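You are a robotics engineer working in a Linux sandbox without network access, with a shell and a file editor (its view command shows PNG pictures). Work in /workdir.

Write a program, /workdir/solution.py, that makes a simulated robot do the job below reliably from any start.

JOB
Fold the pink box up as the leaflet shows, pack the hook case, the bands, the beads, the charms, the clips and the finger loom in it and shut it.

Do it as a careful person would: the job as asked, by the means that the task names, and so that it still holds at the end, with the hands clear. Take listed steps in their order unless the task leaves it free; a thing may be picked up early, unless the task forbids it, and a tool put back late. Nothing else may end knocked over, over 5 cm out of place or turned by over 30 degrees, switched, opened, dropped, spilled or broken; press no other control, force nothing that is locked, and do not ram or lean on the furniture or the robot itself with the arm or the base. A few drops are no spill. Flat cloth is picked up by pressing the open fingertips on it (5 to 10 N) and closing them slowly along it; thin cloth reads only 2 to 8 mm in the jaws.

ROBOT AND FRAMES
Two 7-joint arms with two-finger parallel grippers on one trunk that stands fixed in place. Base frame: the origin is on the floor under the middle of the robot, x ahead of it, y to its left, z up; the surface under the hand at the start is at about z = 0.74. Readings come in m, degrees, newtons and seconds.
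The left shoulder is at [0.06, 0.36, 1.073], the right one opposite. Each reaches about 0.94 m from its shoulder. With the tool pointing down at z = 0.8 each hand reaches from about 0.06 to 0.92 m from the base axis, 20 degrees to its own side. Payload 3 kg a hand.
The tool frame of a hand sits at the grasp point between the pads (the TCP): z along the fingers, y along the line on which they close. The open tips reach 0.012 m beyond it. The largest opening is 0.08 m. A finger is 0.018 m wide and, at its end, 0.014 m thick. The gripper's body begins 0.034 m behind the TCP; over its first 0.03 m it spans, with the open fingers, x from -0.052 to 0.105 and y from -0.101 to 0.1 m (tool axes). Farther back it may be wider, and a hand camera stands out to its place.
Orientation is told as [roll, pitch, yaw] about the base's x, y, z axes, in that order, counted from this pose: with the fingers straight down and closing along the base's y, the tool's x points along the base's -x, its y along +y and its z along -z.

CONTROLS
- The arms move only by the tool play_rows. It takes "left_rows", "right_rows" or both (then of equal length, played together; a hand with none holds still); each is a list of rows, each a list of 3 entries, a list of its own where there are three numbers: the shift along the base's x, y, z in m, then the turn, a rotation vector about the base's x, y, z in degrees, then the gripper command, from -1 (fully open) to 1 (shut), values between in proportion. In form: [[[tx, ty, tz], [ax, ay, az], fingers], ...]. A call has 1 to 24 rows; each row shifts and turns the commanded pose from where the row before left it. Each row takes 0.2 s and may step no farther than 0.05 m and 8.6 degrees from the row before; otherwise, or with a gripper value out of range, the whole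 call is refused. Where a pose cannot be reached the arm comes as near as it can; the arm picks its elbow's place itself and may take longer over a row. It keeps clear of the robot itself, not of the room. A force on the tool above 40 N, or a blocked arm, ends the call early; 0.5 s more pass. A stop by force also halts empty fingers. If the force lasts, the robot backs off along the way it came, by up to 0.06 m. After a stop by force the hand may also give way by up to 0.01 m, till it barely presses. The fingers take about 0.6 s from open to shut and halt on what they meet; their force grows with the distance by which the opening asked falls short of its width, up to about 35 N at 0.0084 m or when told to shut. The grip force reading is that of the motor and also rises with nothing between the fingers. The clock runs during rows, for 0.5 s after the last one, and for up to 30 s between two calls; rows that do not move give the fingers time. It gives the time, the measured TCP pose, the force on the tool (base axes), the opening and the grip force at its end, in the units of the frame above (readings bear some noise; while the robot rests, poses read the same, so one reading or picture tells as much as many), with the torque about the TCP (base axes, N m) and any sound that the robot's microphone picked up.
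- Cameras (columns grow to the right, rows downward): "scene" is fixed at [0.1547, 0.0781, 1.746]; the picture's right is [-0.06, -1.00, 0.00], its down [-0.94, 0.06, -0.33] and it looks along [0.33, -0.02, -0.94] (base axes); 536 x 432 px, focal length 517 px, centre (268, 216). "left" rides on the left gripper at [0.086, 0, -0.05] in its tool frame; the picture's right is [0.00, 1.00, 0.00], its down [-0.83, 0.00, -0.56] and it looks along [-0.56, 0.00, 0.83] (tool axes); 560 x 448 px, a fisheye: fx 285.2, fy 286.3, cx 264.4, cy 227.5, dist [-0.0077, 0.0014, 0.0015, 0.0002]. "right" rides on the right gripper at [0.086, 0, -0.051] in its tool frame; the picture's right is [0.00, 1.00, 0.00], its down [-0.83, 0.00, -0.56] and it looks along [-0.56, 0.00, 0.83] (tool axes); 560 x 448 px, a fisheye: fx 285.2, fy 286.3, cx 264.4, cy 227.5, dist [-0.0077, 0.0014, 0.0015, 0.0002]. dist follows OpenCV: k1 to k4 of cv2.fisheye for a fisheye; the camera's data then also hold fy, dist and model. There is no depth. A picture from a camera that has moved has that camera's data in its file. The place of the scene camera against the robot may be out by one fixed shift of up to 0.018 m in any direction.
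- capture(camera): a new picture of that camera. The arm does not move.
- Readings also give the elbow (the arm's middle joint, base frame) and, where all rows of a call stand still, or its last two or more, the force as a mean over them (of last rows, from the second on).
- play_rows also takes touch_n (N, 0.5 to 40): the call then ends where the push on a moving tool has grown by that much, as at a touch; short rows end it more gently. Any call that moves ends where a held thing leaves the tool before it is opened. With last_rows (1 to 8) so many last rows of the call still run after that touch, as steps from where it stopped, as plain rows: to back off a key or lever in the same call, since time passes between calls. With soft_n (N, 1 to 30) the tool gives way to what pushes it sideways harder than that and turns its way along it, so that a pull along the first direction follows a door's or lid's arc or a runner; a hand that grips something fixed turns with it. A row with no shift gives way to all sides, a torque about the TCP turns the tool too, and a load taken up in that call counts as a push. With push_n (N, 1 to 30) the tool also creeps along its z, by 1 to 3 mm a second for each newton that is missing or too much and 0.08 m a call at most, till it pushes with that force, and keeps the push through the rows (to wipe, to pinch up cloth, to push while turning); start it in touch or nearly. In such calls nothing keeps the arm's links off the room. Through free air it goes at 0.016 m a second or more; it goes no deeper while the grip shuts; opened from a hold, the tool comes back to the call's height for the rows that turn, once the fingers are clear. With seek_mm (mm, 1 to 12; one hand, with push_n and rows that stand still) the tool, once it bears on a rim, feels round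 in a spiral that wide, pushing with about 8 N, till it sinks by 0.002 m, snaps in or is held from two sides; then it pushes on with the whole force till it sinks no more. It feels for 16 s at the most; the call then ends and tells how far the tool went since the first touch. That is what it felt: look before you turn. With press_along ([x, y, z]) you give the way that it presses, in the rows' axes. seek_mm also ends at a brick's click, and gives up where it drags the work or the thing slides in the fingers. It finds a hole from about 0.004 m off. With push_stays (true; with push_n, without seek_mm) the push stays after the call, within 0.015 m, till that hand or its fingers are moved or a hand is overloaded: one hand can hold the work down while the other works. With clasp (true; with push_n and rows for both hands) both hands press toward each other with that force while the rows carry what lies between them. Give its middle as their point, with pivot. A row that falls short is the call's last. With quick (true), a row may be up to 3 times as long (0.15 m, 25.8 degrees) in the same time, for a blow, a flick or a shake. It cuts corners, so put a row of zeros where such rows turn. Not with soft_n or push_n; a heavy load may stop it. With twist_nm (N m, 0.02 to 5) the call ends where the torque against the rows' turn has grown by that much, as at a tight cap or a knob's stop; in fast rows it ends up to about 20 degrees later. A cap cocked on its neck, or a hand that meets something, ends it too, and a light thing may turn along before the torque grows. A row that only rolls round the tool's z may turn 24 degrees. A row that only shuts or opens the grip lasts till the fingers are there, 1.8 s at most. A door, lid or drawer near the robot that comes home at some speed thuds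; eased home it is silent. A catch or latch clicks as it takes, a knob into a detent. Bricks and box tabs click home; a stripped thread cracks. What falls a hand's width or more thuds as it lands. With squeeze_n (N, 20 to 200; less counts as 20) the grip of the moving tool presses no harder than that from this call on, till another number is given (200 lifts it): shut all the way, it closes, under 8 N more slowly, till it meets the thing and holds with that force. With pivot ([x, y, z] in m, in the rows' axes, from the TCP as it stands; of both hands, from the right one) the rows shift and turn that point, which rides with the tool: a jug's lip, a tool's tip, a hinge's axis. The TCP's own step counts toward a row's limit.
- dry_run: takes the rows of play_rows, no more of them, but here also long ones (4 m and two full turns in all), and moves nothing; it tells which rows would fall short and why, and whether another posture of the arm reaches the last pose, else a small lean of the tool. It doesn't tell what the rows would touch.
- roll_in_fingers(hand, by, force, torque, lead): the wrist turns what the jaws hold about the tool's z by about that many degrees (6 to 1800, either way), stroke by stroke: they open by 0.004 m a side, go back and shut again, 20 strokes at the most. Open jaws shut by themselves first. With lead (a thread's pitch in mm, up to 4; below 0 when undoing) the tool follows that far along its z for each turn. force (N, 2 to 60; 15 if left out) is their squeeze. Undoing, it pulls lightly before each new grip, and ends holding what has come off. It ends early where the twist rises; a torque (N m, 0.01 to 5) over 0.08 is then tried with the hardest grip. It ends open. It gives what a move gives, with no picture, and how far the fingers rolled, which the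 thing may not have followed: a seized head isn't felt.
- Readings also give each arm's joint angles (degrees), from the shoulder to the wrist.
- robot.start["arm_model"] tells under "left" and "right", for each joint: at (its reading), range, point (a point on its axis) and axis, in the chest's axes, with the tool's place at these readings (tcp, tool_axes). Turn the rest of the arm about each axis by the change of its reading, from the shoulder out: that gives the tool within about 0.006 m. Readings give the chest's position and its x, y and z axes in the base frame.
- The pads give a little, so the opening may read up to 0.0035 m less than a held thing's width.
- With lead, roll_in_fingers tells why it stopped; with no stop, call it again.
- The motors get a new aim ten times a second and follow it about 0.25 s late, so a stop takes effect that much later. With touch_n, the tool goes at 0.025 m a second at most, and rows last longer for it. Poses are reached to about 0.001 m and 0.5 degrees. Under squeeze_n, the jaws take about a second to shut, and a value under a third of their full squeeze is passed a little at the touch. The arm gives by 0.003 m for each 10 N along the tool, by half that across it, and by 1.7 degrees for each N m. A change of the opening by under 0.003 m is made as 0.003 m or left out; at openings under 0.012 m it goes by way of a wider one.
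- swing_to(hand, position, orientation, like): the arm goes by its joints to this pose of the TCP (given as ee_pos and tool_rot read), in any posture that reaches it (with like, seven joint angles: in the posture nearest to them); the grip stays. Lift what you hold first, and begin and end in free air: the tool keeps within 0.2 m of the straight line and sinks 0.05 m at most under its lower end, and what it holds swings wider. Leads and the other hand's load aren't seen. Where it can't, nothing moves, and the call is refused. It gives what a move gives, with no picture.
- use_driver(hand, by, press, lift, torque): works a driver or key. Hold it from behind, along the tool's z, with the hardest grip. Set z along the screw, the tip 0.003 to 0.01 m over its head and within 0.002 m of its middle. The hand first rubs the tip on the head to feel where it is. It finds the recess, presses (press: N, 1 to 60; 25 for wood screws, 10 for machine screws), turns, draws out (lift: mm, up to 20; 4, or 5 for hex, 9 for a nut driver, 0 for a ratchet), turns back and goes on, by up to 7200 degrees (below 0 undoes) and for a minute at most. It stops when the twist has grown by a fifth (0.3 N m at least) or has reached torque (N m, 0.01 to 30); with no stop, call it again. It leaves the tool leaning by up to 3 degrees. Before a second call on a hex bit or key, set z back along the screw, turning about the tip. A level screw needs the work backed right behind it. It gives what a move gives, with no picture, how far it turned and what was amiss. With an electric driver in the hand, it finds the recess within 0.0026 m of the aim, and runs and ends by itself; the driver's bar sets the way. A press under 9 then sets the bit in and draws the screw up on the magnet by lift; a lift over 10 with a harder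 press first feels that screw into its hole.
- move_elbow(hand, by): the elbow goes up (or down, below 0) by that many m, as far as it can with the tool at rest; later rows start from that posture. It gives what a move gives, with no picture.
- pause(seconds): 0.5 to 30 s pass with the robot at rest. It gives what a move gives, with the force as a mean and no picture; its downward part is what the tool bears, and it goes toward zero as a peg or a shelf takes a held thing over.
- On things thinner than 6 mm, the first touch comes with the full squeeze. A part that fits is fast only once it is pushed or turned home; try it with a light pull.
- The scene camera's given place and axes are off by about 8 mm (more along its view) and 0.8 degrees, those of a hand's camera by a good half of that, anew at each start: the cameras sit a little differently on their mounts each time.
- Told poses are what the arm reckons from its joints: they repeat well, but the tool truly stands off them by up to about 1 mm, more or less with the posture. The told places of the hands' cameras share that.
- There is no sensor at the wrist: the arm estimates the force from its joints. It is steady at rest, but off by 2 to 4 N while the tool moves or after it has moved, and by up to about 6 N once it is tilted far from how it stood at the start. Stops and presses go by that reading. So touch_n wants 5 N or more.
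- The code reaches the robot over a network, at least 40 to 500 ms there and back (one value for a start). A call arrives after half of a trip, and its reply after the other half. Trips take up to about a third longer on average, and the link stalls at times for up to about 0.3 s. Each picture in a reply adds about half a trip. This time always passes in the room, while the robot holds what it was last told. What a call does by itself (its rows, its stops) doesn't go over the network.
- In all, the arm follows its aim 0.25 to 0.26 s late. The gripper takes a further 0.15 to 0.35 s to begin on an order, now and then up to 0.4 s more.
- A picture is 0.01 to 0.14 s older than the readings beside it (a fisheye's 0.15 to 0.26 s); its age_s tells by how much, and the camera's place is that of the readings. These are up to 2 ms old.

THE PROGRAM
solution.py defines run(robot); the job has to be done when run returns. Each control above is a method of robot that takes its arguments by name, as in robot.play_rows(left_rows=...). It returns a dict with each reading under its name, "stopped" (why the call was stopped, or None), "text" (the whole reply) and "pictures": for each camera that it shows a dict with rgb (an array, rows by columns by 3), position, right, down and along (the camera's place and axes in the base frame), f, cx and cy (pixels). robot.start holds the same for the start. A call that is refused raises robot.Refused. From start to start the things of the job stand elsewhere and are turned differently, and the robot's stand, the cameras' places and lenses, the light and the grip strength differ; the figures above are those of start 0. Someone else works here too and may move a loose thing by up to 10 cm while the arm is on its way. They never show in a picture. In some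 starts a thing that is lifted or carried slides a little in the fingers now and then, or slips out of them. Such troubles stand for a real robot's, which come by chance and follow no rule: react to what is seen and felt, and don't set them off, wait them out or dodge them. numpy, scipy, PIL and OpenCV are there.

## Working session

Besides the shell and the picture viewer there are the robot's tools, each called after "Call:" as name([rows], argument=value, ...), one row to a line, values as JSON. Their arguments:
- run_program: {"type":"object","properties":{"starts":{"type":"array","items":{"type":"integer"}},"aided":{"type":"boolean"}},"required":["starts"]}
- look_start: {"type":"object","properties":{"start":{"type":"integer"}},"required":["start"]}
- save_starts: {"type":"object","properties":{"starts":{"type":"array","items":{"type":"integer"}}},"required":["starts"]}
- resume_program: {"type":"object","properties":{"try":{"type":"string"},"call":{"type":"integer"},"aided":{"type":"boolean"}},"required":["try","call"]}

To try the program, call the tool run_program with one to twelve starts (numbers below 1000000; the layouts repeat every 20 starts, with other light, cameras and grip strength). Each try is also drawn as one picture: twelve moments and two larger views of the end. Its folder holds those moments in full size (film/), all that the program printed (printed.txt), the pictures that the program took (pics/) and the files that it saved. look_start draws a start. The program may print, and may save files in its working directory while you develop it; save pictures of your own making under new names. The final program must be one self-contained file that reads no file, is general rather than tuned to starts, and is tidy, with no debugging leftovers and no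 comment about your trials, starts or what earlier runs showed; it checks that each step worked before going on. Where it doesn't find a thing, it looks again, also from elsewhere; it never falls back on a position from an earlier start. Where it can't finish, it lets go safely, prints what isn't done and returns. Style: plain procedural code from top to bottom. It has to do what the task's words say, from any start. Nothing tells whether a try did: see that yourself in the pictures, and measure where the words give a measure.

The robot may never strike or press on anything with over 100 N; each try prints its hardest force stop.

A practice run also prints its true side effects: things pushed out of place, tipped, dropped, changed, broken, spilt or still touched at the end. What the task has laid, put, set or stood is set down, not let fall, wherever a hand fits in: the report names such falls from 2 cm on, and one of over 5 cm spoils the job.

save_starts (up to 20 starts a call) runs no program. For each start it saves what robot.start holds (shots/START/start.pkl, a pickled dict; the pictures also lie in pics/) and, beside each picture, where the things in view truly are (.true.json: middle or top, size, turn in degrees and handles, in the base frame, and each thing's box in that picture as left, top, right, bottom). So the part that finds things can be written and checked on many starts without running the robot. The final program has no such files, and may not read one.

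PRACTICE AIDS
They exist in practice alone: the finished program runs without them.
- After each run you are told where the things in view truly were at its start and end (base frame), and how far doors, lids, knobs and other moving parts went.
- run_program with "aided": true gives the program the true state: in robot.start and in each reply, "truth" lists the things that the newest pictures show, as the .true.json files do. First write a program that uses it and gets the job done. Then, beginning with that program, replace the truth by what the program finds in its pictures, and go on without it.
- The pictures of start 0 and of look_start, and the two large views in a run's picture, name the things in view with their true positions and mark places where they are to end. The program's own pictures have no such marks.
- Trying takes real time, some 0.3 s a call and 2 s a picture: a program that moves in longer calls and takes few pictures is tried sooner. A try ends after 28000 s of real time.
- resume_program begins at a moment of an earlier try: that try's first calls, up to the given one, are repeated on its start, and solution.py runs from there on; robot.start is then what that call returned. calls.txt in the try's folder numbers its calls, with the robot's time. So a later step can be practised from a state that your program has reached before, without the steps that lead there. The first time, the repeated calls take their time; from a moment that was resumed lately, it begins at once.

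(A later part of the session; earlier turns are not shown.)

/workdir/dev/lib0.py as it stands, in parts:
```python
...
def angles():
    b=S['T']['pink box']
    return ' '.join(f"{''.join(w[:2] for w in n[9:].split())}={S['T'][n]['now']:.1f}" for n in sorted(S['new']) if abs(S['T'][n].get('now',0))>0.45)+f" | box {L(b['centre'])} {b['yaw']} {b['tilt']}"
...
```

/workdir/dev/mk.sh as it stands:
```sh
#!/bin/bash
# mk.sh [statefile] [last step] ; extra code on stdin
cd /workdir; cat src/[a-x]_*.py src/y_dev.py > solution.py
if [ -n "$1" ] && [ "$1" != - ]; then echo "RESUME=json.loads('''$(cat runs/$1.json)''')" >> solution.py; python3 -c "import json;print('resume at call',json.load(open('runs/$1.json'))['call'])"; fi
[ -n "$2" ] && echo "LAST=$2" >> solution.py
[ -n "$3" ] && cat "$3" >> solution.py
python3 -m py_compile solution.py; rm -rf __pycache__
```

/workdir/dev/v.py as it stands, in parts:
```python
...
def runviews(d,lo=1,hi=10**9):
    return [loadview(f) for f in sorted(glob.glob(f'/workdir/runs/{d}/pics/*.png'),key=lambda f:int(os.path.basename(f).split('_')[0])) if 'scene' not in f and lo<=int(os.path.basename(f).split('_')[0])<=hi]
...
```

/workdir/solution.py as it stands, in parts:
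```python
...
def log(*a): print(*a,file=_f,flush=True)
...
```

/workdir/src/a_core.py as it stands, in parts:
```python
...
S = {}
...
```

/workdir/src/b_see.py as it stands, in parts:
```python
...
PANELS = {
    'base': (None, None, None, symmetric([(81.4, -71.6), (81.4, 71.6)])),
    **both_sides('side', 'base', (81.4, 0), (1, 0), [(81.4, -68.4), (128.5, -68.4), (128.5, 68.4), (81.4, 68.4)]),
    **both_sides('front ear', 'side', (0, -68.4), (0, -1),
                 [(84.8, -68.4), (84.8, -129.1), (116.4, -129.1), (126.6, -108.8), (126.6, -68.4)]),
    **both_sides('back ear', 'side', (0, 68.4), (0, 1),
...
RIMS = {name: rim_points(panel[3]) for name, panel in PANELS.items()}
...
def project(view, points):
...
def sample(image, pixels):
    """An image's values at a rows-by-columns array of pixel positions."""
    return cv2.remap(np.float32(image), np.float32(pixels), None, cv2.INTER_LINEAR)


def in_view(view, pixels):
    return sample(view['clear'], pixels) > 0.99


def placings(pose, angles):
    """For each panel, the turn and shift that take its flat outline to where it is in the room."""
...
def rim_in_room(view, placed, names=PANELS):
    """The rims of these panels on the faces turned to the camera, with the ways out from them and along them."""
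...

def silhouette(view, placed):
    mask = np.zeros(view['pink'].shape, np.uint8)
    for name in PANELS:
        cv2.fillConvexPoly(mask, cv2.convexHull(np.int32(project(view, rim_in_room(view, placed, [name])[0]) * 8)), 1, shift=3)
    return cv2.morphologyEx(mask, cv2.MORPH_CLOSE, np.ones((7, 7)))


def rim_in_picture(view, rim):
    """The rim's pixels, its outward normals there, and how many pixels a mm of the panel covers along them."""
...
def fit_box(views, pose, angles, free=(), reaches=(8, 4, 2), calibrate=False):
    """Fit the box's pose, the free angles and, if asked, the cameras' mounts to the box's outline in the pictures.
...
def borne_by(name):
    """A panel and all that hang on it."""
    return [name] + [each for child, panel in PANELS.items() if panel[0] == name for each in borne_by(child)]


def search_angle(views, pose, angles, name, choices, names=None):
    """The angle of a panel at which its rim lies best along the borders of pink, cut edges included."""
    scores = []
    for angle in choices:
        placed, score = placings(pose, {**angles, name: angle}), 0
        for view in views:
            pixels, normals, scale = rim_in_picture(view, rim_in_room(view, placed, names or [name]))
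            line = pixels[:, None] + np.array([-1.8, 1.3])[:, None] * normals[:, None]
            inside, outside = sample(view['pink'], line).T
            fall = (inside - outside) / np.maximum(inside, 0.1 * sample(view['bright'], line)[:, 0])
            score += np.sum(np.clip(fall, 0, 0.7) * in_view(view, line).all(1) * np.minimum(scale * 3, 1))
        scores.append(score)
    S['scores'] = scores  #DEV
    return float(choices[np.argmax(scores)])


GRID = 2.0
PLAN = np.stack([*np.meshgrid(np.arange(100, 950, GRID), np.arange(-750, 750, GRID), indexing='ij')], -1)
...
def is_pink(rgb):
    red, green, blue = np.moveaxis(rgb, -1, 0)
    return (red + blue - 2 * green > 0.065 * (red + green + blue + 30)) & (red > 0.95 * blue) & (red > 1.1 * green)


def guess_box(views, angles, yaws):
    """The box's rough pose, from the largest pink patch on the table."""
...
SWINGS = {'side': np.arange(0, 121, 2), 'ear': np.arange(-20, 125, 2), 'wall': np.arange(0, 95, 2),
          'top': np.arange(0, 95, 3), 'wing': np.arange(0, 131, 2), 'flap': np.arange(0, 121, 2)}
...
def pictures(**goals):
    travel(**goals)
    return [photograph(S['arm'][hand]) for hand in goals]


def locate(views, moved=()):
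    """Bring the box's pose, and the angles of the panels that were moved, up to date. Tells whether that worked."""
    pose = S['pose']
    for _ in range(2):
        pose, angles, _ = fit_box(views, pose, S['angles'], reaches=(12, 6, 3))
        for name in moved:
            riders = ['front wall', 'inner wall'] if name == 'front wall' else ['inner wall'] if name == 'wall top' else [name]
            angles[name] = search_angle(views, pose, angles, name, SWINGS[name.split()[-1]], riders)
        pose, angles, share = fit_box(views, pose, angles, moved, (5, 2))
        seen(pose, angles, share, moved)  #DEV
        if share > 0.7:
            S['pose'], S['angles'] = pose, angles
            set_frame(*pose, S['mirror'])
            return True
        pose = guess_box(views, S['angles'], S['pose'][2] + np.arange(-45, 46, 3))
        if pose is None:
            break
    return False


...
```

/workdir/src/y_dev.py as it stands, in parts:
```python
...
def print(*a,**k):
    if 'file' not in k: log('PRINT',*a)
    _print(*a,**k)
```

View /workdir/view/m.png

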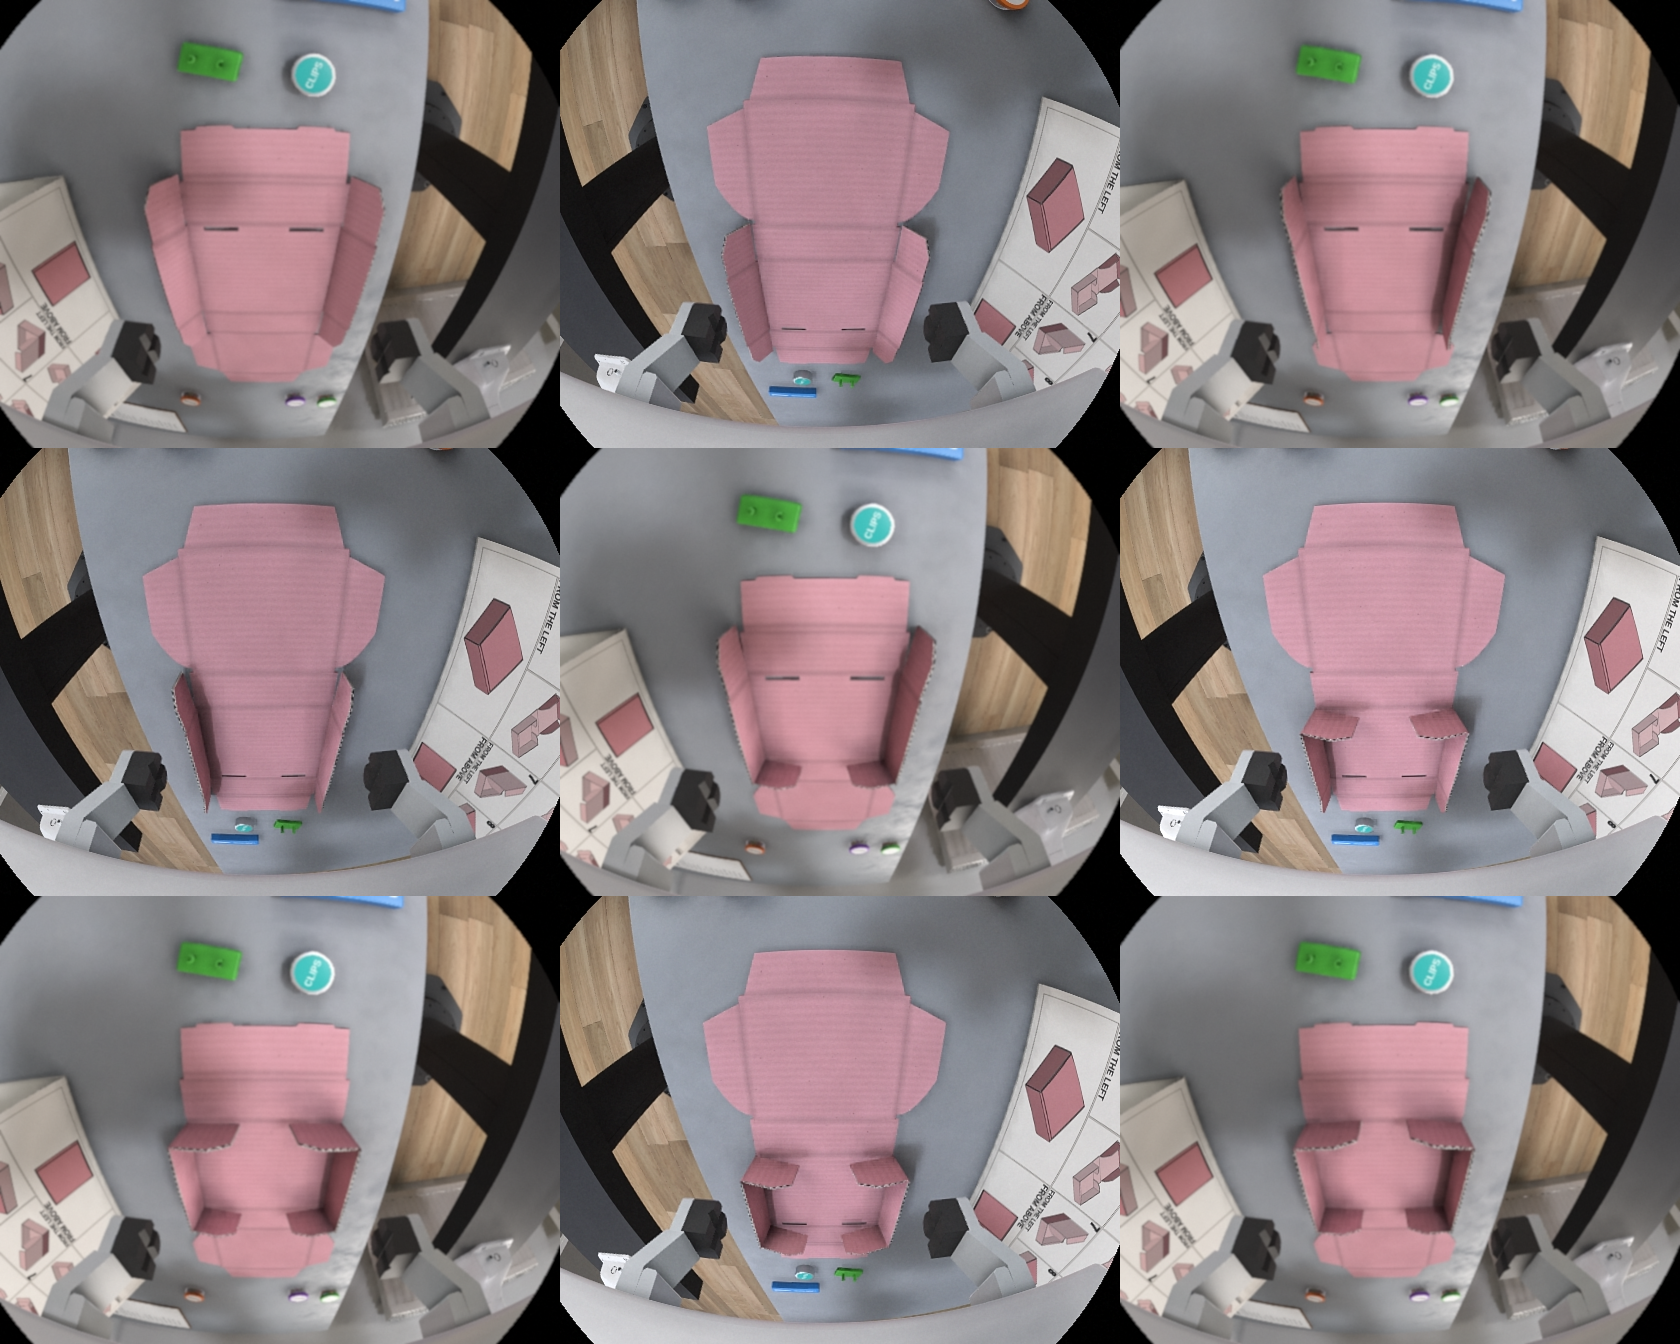

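```bash
cd /workdir; python3 - <<'E'
import re
s=open('src/b_see.py').read()
a=s.index('def search_angle'); b=s.index('GRID = 2.0')
new='''def free_rim(name):
    """Which points of a panel's rim lie on a cut edge and not on a crease."""
    creases = [PANELS[each][1:3] for each in PANELS if each != 'base' and name in (each, PANELS[each][0])]
    return np.all([np.abs((RIMS[name][0][:, :2] - hinge) @ way) > 1 for hinge, way in creases], 0)


def search_angle(views, pose, angles, name, choices):
    """The angle at which the cut edges of a panel, and of those it bears, lie best along edges in the pictures."""
    names = borne_by(name)
    free = np.concatenate([free_rim(each) for each in names])
    scores = np.zeros(len(choices))
    for number, angle in enumerate(choices):
        placed = placings(pose, {**angles, name: angle})
        for view in views:
            rim = rim_in_room(view, placed, names)[:, free]
            pixels, normals, scale = rim_in_picture(view, rim)
            line = pixels[:, None] + np.array([-4, -1.5, 1.5])[:, None] * normals[:, None]
            colour = np.log(sample(view['rgb'], line) + 10)
            change = colour[:, 2] - colour[:, 1]
            edge = np.abs(change[:, 1]) + 2 * np.maximum(change[:, 1] - change[:, 0], 0)
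            bare = ~is_pink(np.exp(colour[:, 0]) - 10) & (scale > 0.25)
            length = np.linalg.norm(project(view, rim[0] + rim[2]) - pixels, axis=1)
            scores[number] += np.sum((np.clip(edge / 0.2, 0, 1) - 0.2 - bare) * in_view(view, line).all(1) * length)
    S['scores'] = scores  #DEV
    return float(choices[np.argmax(scores)])


'''
s=s[:a]+new+s[b:]
s=s.replace("""            riders = ['front wall', 'inner wall'] if name == 'front wall' else ['inner wall'] if name == 'wall top' else [name]
            angles[name] = search_angle(views, pose, angles, name, SWINGS[name.split()[-1]], riders)
""","""            angles[name] = search_angle(views, pose, angles, name, SWINGS[name.split()[-1]])
""")
open('src/b_see.py','w').write(s)
E
cat > /tmp/t1.py <<'E'
exec(open('/workdir/dev/v.py').read())
import time
np.set_printoptions(precision=1,suppress=True,linewidth=200)
d='063_start0'
V=runviews(d,1,20); pose=guess_box(V[:8],{},range(-180,180,3)); pose,_,sh=fit_box(V,pose,{},reaches=(14,8,4,2),calibrate=True); print(pose,sh)
S['pose']=pose; S['mirror']=1
_sa=search_angle; curves=[]
def search_angle(*a):
    r=_sa(*a); curves.append((a[3],a[4],S['scores'].copy())); return r
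ims=[]
for lo,moved,pre in ((67,('far side','near side'),{}),(79,('far side','near side'),{'far side':87,'near side':87}),(101,('far back ear','near back ear','far side','near side'),{'far back ear':90,'near back ear':90}),(122,('far front ear','near front ear','far side','near side'),{'far front ear':85,'near front ear':85}),(130,('far side','near side','far back ear','near back ear'),{}),(151,('front wall','wall top'),{'front wall':50,'wall top':31})):
    S['angles'].update(pre); v=runviews(d,lo,lo+1); t=time.time(); locate(v,moved); print(lo,round(time.time()-t,1))
    for w in v:
        im=cv2.resize(w['raw'],None,fx=2,fy=2,interpolation=cv2.INTER_CUBIC)
        for p in project(w,rim_in_room(w,placings(S['pose'],S['angles']))[0]): cv2.circle(im,(int(p[0]*2+1),int(p[1]*2+1)),1,(0,0,255),-1)
        ims.append(im[200:800,250:850])
Image.fromarray(np.vstack([np.hstack(ims[i:i+4]) for i in (0,4,8)])[::1,::1]).resize((1800,1350)).save('/workdir/view/m.png')
for n,c,s in curves: print(n,' '.join(f'{a}:{v:.0f}' for a,v in list(zip(c,s))[::3]))
E
python3 /tmp/t1.py
```

```text
[547.  -35.5  -3.5] 0.9664358018114012
   seen [548.3 -36.9  -3.9] 0.97 {'far side': 51, 'near side': 51}
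67 0.3
   seen [549.  -37.9  -4.1] 0.65 {'far side': 84, 'near side': 110}
   seen [549.  -37.9  -4.1] 0.65 {'far side': 84, 'near side': 110}
79 1.2
   seen [549.4 -37.8  -4.1] 0.82 {'far back ear': 117, 'near back ear': 100, 'far side': 77, 'near side': 78}
101 0.5
   seen [549.4 -38.1  -4.1] 0.91 {'far front ear': 81, 'near front ear': 79, 'far side': 78, 'near side': 78}
122 0.4
   seen [549.3 -38.3  -3.9] 0.88 {'far side': 85, 'near side': 87, 'far back ear': 95, 'near back ear': 76}
130 0.4
   seen [550.4 -37.1  -3.8] 0.87 {'front wall': 49, 'wall top': 33}
151 0.3
far side 0:31 6:30 12:25 18:21 24:18 30:26 36:43 42:67 48:67 54:65 60:33 66:12 72:1 78:-6 84:-10 90:-8 96:-3 102:13 108:30 114:26 120:12
near side 0:29 6:25 12:18 18:11 24:5 30:16 36:42 42:77 48:77 54:76 60:52 66:27 72:20 78:11 84:7 90:13 96:16 102:26 108:61 114:37 120:21
far side 0:-49 6:-47 12:-47 18:-47 24:-44 30:-42 36:-41 42:-41 48:-38 54:-37 60:-33 66:-27 72:-12 78:32 84:49 90:21 96:17 102:15 108:29 114:27 120:15
near side 0:-46 6:-46 12:-45 18:-44 24:-43 30:-44 36:-42 42:-38 48:-37 54:-33 60:-31 66:-24 72:-12 78:9 84:32 90:27 96:20 102:31 108:61 114:65 120:63
far side 0:-49 6:-47 12:-47 18:-47 24:-44 30:-42 36:-41 42:-41 48:-38 54:-37 60:-33 66:-27 72:-12 78:32 84:49 90:22 96:17 102:15 108:29 114:27 120:15
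near side 0:-46 6:-46 12:-45 18:-44 24:-43 30:-44 36:-42 42:-38 48:-37 54:-33 60:-31 66:-24 72:-12 78:9 84:32 90:27 96:20 102:31 108:61 114:65 120:63
far back ear -20:-18 -14:-18 -8:-19 -2:-16 4:-12 10:3 16:5 22:2 28:1 34:3 40:1 46:5 52:7 58:8 64:8 70:11 76:17 82:21 88:24 94:29 100:31 106:23 112:12 118:8 124:6
near back ear -20:-23 -14:-20 -8:-20 -2:-17 4:-9 10:5 16:6 22:3 28:2 34:1 40:2 46:5 52:7 58:7 64:10 70:11 76:19 82:26 88:24 94:25 100:29 106:22 112:11 118:11 124:11
far side 0:-53 6:-52 12:-46 18:-43 24:-43 30:-43 36:-40 42:-34 48:-26 54:-19 60:-11 66:9 72:63 78:67 84:38 90:29 96:23 102:17 108:24 114:23 120:14
near side 0:-46 6:-42 12:-41 18:-39 24:-37 30:-38 36:-35 42:-33 48:-27 54:-14 60:-9 66:6 72:39 78:50 84:46 90:26 96:28 102:30 108:41 114:50 120:47
far front ear -20:-31 -14:-34 -8:-37 -2:-32 4:-27 10:-21 16:-17 22:-7 28:1 34:1 40:-3 46:3 52:6 58:11 64:13 70:18 76:26 82:46 88:26 94:17 100:12 106:9 112:8 118:6 124:5
near front ear -20:-33 -14:-32 -8:-34 -2:-34 4:-26 10:-19 16:-15 22:-6 28:3 34:5 40:7 46:9 52:8 58:14 64:16 70:21 76:34 82:45 88:25 94:15 100:12 106:11 112:9 118:10 124:6
far side 0:-65 6:-60 12:-58 18:-54 24:-52 30:-47 36:-38 42:-32 48:-25 54:-11 60:7 66:20 72:56 78:67 84:49 90:41 96:35 102:29 108:21 114:16 120:5
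near side 0:-63 6:-57 12:-51 18:-49 24:-49 30:-47 36:-42 42:-35 48:-30 54:-17 60:1 66:16 72:55 78:93 84:88 90:53 96:42 102:33 108:32 114:32 120:29
far side 0:-71 6:-64 12:-57 18:-55 24:-51 30:-49 36:-42 42:-35 48:-31 54:-24 60:-9 66:6 72:16 78:32 84:72 90:71 96:52 102:37 108:33 114:27 120:9
near side 0:-71 6:-63 12:-57 18:-50 24:-46 30:-44 36:-38 42:-38 48:-32 54:-27 60:-12 66:3 72:16 78:36 84:85 90:96 96:67 102:51 108:54 114:49 120:39
far back ear -20:-17 -14:-18 -8:-18 -2:-17 4:-13 10:3 16:5 22:4 28:4 34:4 40:1 46:3 52:3 58:5 64:8 70:11 76:14 82:18 88:33 94:40 100:30 106:17 112:13 118:10 124:8
near back ear -20:-21 -14:-20 -8:-19 -2:-17 4:-5 10:7 16:6 22:-0 28:3 34:1 40:0 46:2 52:3 58:6 64:7 70:11 76:17 82:24 88:30 94:37 100:35 106:21 112:16 118:9 124:8
front wall 0:-80 6:-76 12:-71 18:-65 24:-16 30:23 36:-5 42:-8 48:21 54:-2 60:-6 66:-6 72:-8 78:-3 84:-7 90:3
wall top 0:2 9:33 18:-9 27:13 36:-17 45:-1 54:-4 63:-0 72:2 81:7 90:19
```

View /workdir/view/m.png

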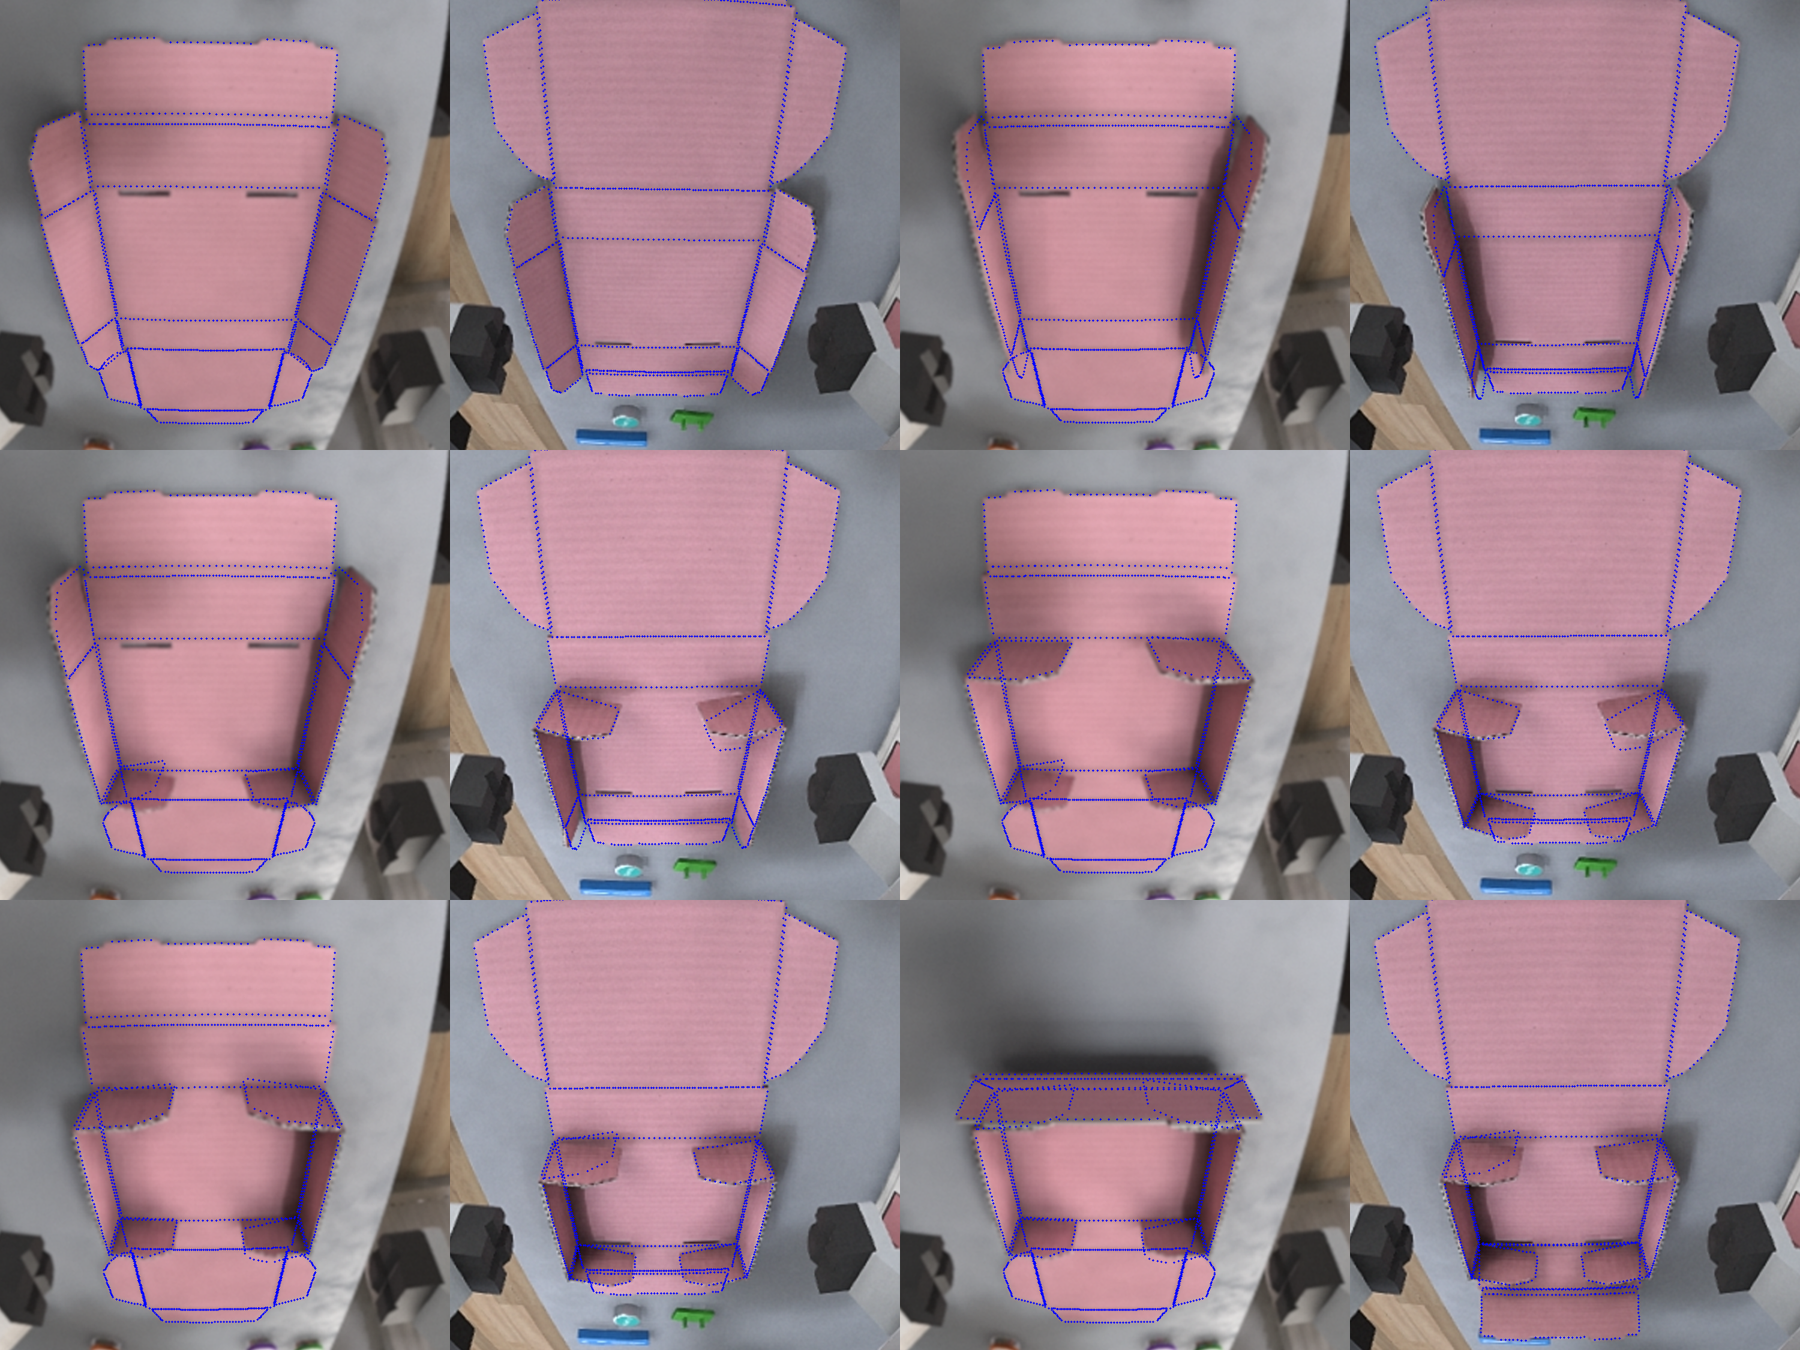

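```bash
cd /workdir; python3 - <<'E'
s=open('src/b_see.py').read()
a=s.index('def search_angle'); b=s.index('GRID = 2.0')
new='''def search_angle(views, pose, angles, name, choices):
    """The angle at which a panel and those it bears cover the pink best, with their cut edges along edges in the pictures."""
    names = borne_by(name)
    free = np.concatenate([free_rim(each) for each in names])
    scores = np.zeros(len(choices))
    for view in views:
        rest = silhouette(view, placings(pose, angles), [each for each in PANELS if each not in names])
        worth = (is_pink(view['rgb']) * 2 - 1) * view['clear'] * (1 - rest)
        for number, angle in enumerate(choices):
            placed = placings(pose, {**angles, name: angle})
            rim = rim_in_room(view, placed, names)[:, free]
            pixels, normals, _ = rim_in_picture(view, rim)
            line = pixels[:, None] + np.array([-1.5, 1.5])[:, None] * normals[:, None]
            change = np.diff(np.log(sample(view['rgb'], line) + 10), axis=1)[:, 0]
            edge = np.clip((np.abs(change[:, 1]) + 2 * np.maximum(change[:, 1] - change[:, 0], 0)) / 0.2, 0, 1)
            length = np.linalg.norm(project(view, rim[0] + rim[2]) - pixels, axis=1) * in_view(view, line).all(1)
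            scores[number] += (edge - 0.2) @ length + worth[silhouette(view, placed, names) > 0].sum() / 25
    S['scores'] = scores  #DEV
    return float(choices[np.argmax(scores)])


'''
s=s[:a]+new+s[b:]
s=s.replace("""def silhouette(view, placed):
    mask = np.zeros(view['pink'].shape, np.uint8)
    for name in PANELS:""","""def silhouette(view, placed, names=PANELS):
    mask = np.zeros(view['pink'].shape, np.uint8)
    for name in names:""")
s=s.replace("fit_box(views, pose, angles, moved, (5, 2))","fit_box(views, pose, angles, [name for name in moved if 'ear' not in name.split()], (5, 2))")
open('src/b_see.py','w').write(s)
E
python3 /tmp/t1.py
```

```text
[547.  -35.5  -3.5] 0.9664358018114012
   seen [548.3 -36.9  -3.9] 0.97 {'far side': 52, 'near side': 51}
67 0.6
   seen [549.  -37.9  -4.1] 0.76 {'far side': 84, 'near side': 86}
79 0.5
   seen [549.3 -37.8  -4.1] 0.82 {'far back ear': 98, 'near back ear': 100, 'far side': 77, 'near side': 78}
101 0.8
   seen [549.4 -38.1  -4.1] 0.91 {'far front ear': 82, 'near front ear': 82, 'far side': 78, 'near side': 78}
122 0.7
   seen [549.3 -38.3  -3.9] 0.87 {'far side': 85, 'near side': 87, 'far back ear': 94, 'near back ear': 96}
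130 0.8
   seen [550.4 -37.1  -3.8] 0.86 {'front wall': 49, 'wall top': 33}
151 0.4
far side 0:319 6:313 12:306 18:302 24:302 30:312 36:332 42:358 48:374 54:368 60:315 66:270 72:232 78:194 84:155 90:117 96:75 102:42 108:35 114:34 120:19
near side 0:310 6:302 12:294 18:290 24:291 30:301 36:326 42:360 48:377 54:380 60:335 66:288 72:253 78:213 84:173 90:135 96:90 102:52 108:64 114:45 120:27
far side 0:9 6:2 12:-4 18:-5 24:-3 30:2 36:10 42:22 48:37 54:56 60:80 66:109 72:144 78:188 84:208 90:142 96:92 102:42 108:35 114:34 120:23
near side 0:13 6:4 12:-2 18:-4 24:-4 30:0 36:9 42:21 48:37 54:56 60:79 66:103 72:133 78:162 84:181 90:149 96:88 102:55 108:71 114:71 120:72
far back ear -20:-26 -14:-22 -8:-19 -2:-13 4:-3 10:2 16:6 22:9 28:6 34:6 40:8 46:8 52:9 58:11 64:12 70:13 76:19 82:24 88:34 94:36 100:36 106:22 112:15 118:11 124:9
near back ear -20:-31 -14:-23 -8:-19 -2:-12 4:-4 10:4 16:9 22:7 28:6 34:6 40:6 46:9 52:11 58:11 64:14 70:16 76:22 82:29 88:29 94:31 100:35 106:25 112:15 118:14 124:15
far side 0:59 6:54 12:54 18:59 24:63 30:66 36:74 42:87 48:105 54:124 60:149 66:181 72:227 78:240 84:181 90:135 96:88 102:41 108:30 114:29 120:20
near side 0:59 6:57 12:58 18:61 24:65 30:69 36:76 42:88 48:104 54:125 60:145 66:172 72:207 78:216 84:188 90:129 96:91 102:55 108:52 114:56 120:54
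far front ear -20:-60 -14:-58 -8:-53 -2:-39 4:-29 10:-18 16:-9 22:3 28:9 34:10 40:6 46:11 52:15 58:20 64:23 70:28 76:35 82:56 88:37 94:25 100:20 106:16 112:15 118:13 124:12
near front ear -20:-63 -14:-59 -8:-53 -2:-45 4:-30 10:-19 16:-10 22:0 28:8 34:13 40:14 46:13 52:15 58:20 64:23 70:29 76:42 82:53 88:35 94:26 100:23 106:19 112:18 118:16 124:12
far side 0:-1 6:-1 12:2 18:13 24:19 30:25 36:37 42:49 48:66 54:84 60:108 66:136 72:188 78:219 84:180 90:136 96:90 102:42 108:20 114:23 120:11
near side 0:-11 6:-8 12:1 18:7 24:13 30:17 36:24 42:36 48:52 54:73 60:97 66:120 72:166 78:207 84:190 90:131 96:92 102:53 108:35 114:37 120:33
far side 0:-51 6:-49 12:-44 18:-38 24:-31 30:-28 36:-19 42:-8 48:8 54:26 60:49 66:72 72:98 78:140 84:191 90:178 96:118 102:61 108:40 114:31 120:16
near side 0:-66 6:-58 12:-53 18:-46 24:-40 30:-35 36:-30 42:-21 48:-8 54:8 60:33 66:57 72:77 78:109 84:166 90:180 96:121 102:77 108:64 114:55 120:43
far back ear -20:-27 -14:-23 -8:-19 -2:-13 4:-5 10:2 16:7 22:6 28:8 34:8 40:7 46:8 52:8 58:9 64:12 70:15 76:18 82:21 88:36 94:44 100:34 106:20 112:16 118:13 124:11
near back ear -20:-29 -14:-25 -8:-21 -2:-15 4:-5 10:3 16:7 22:-0 28:5 34:3 40:3 46:4 52:6 58:8 64:9 70:13 76:19 82:25 88:32 94:39 100:37 106:22 112:18 118:12 124:11
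front wall 0:-305 6:-244 12:-177 18:-96 24:-3 30:126 36:111 42:160 48:233 54:193 60:144 66:134 72:126 78:122 84:124 90:131
wall top 0:74 9:122 18:105 27:133 36:147 45:117 54:106 63:107 72:108 81:87 90:69
```

```bash
cd /workdir; sed -i 's/        if share > 0.7:\n            S\[/X/' src/b_see.py; python3 - <<'E'
s=open('src/b_see.py').read()
s=s.replace("""        if share > 0.7:
            S['pose'], S['angles']""","""        if share > 0.6:
            S['pose'], S['angles']""")
open('src/b_see.py','w').write(s)
E
dev/mk.sh
```

```text
(no output)
```

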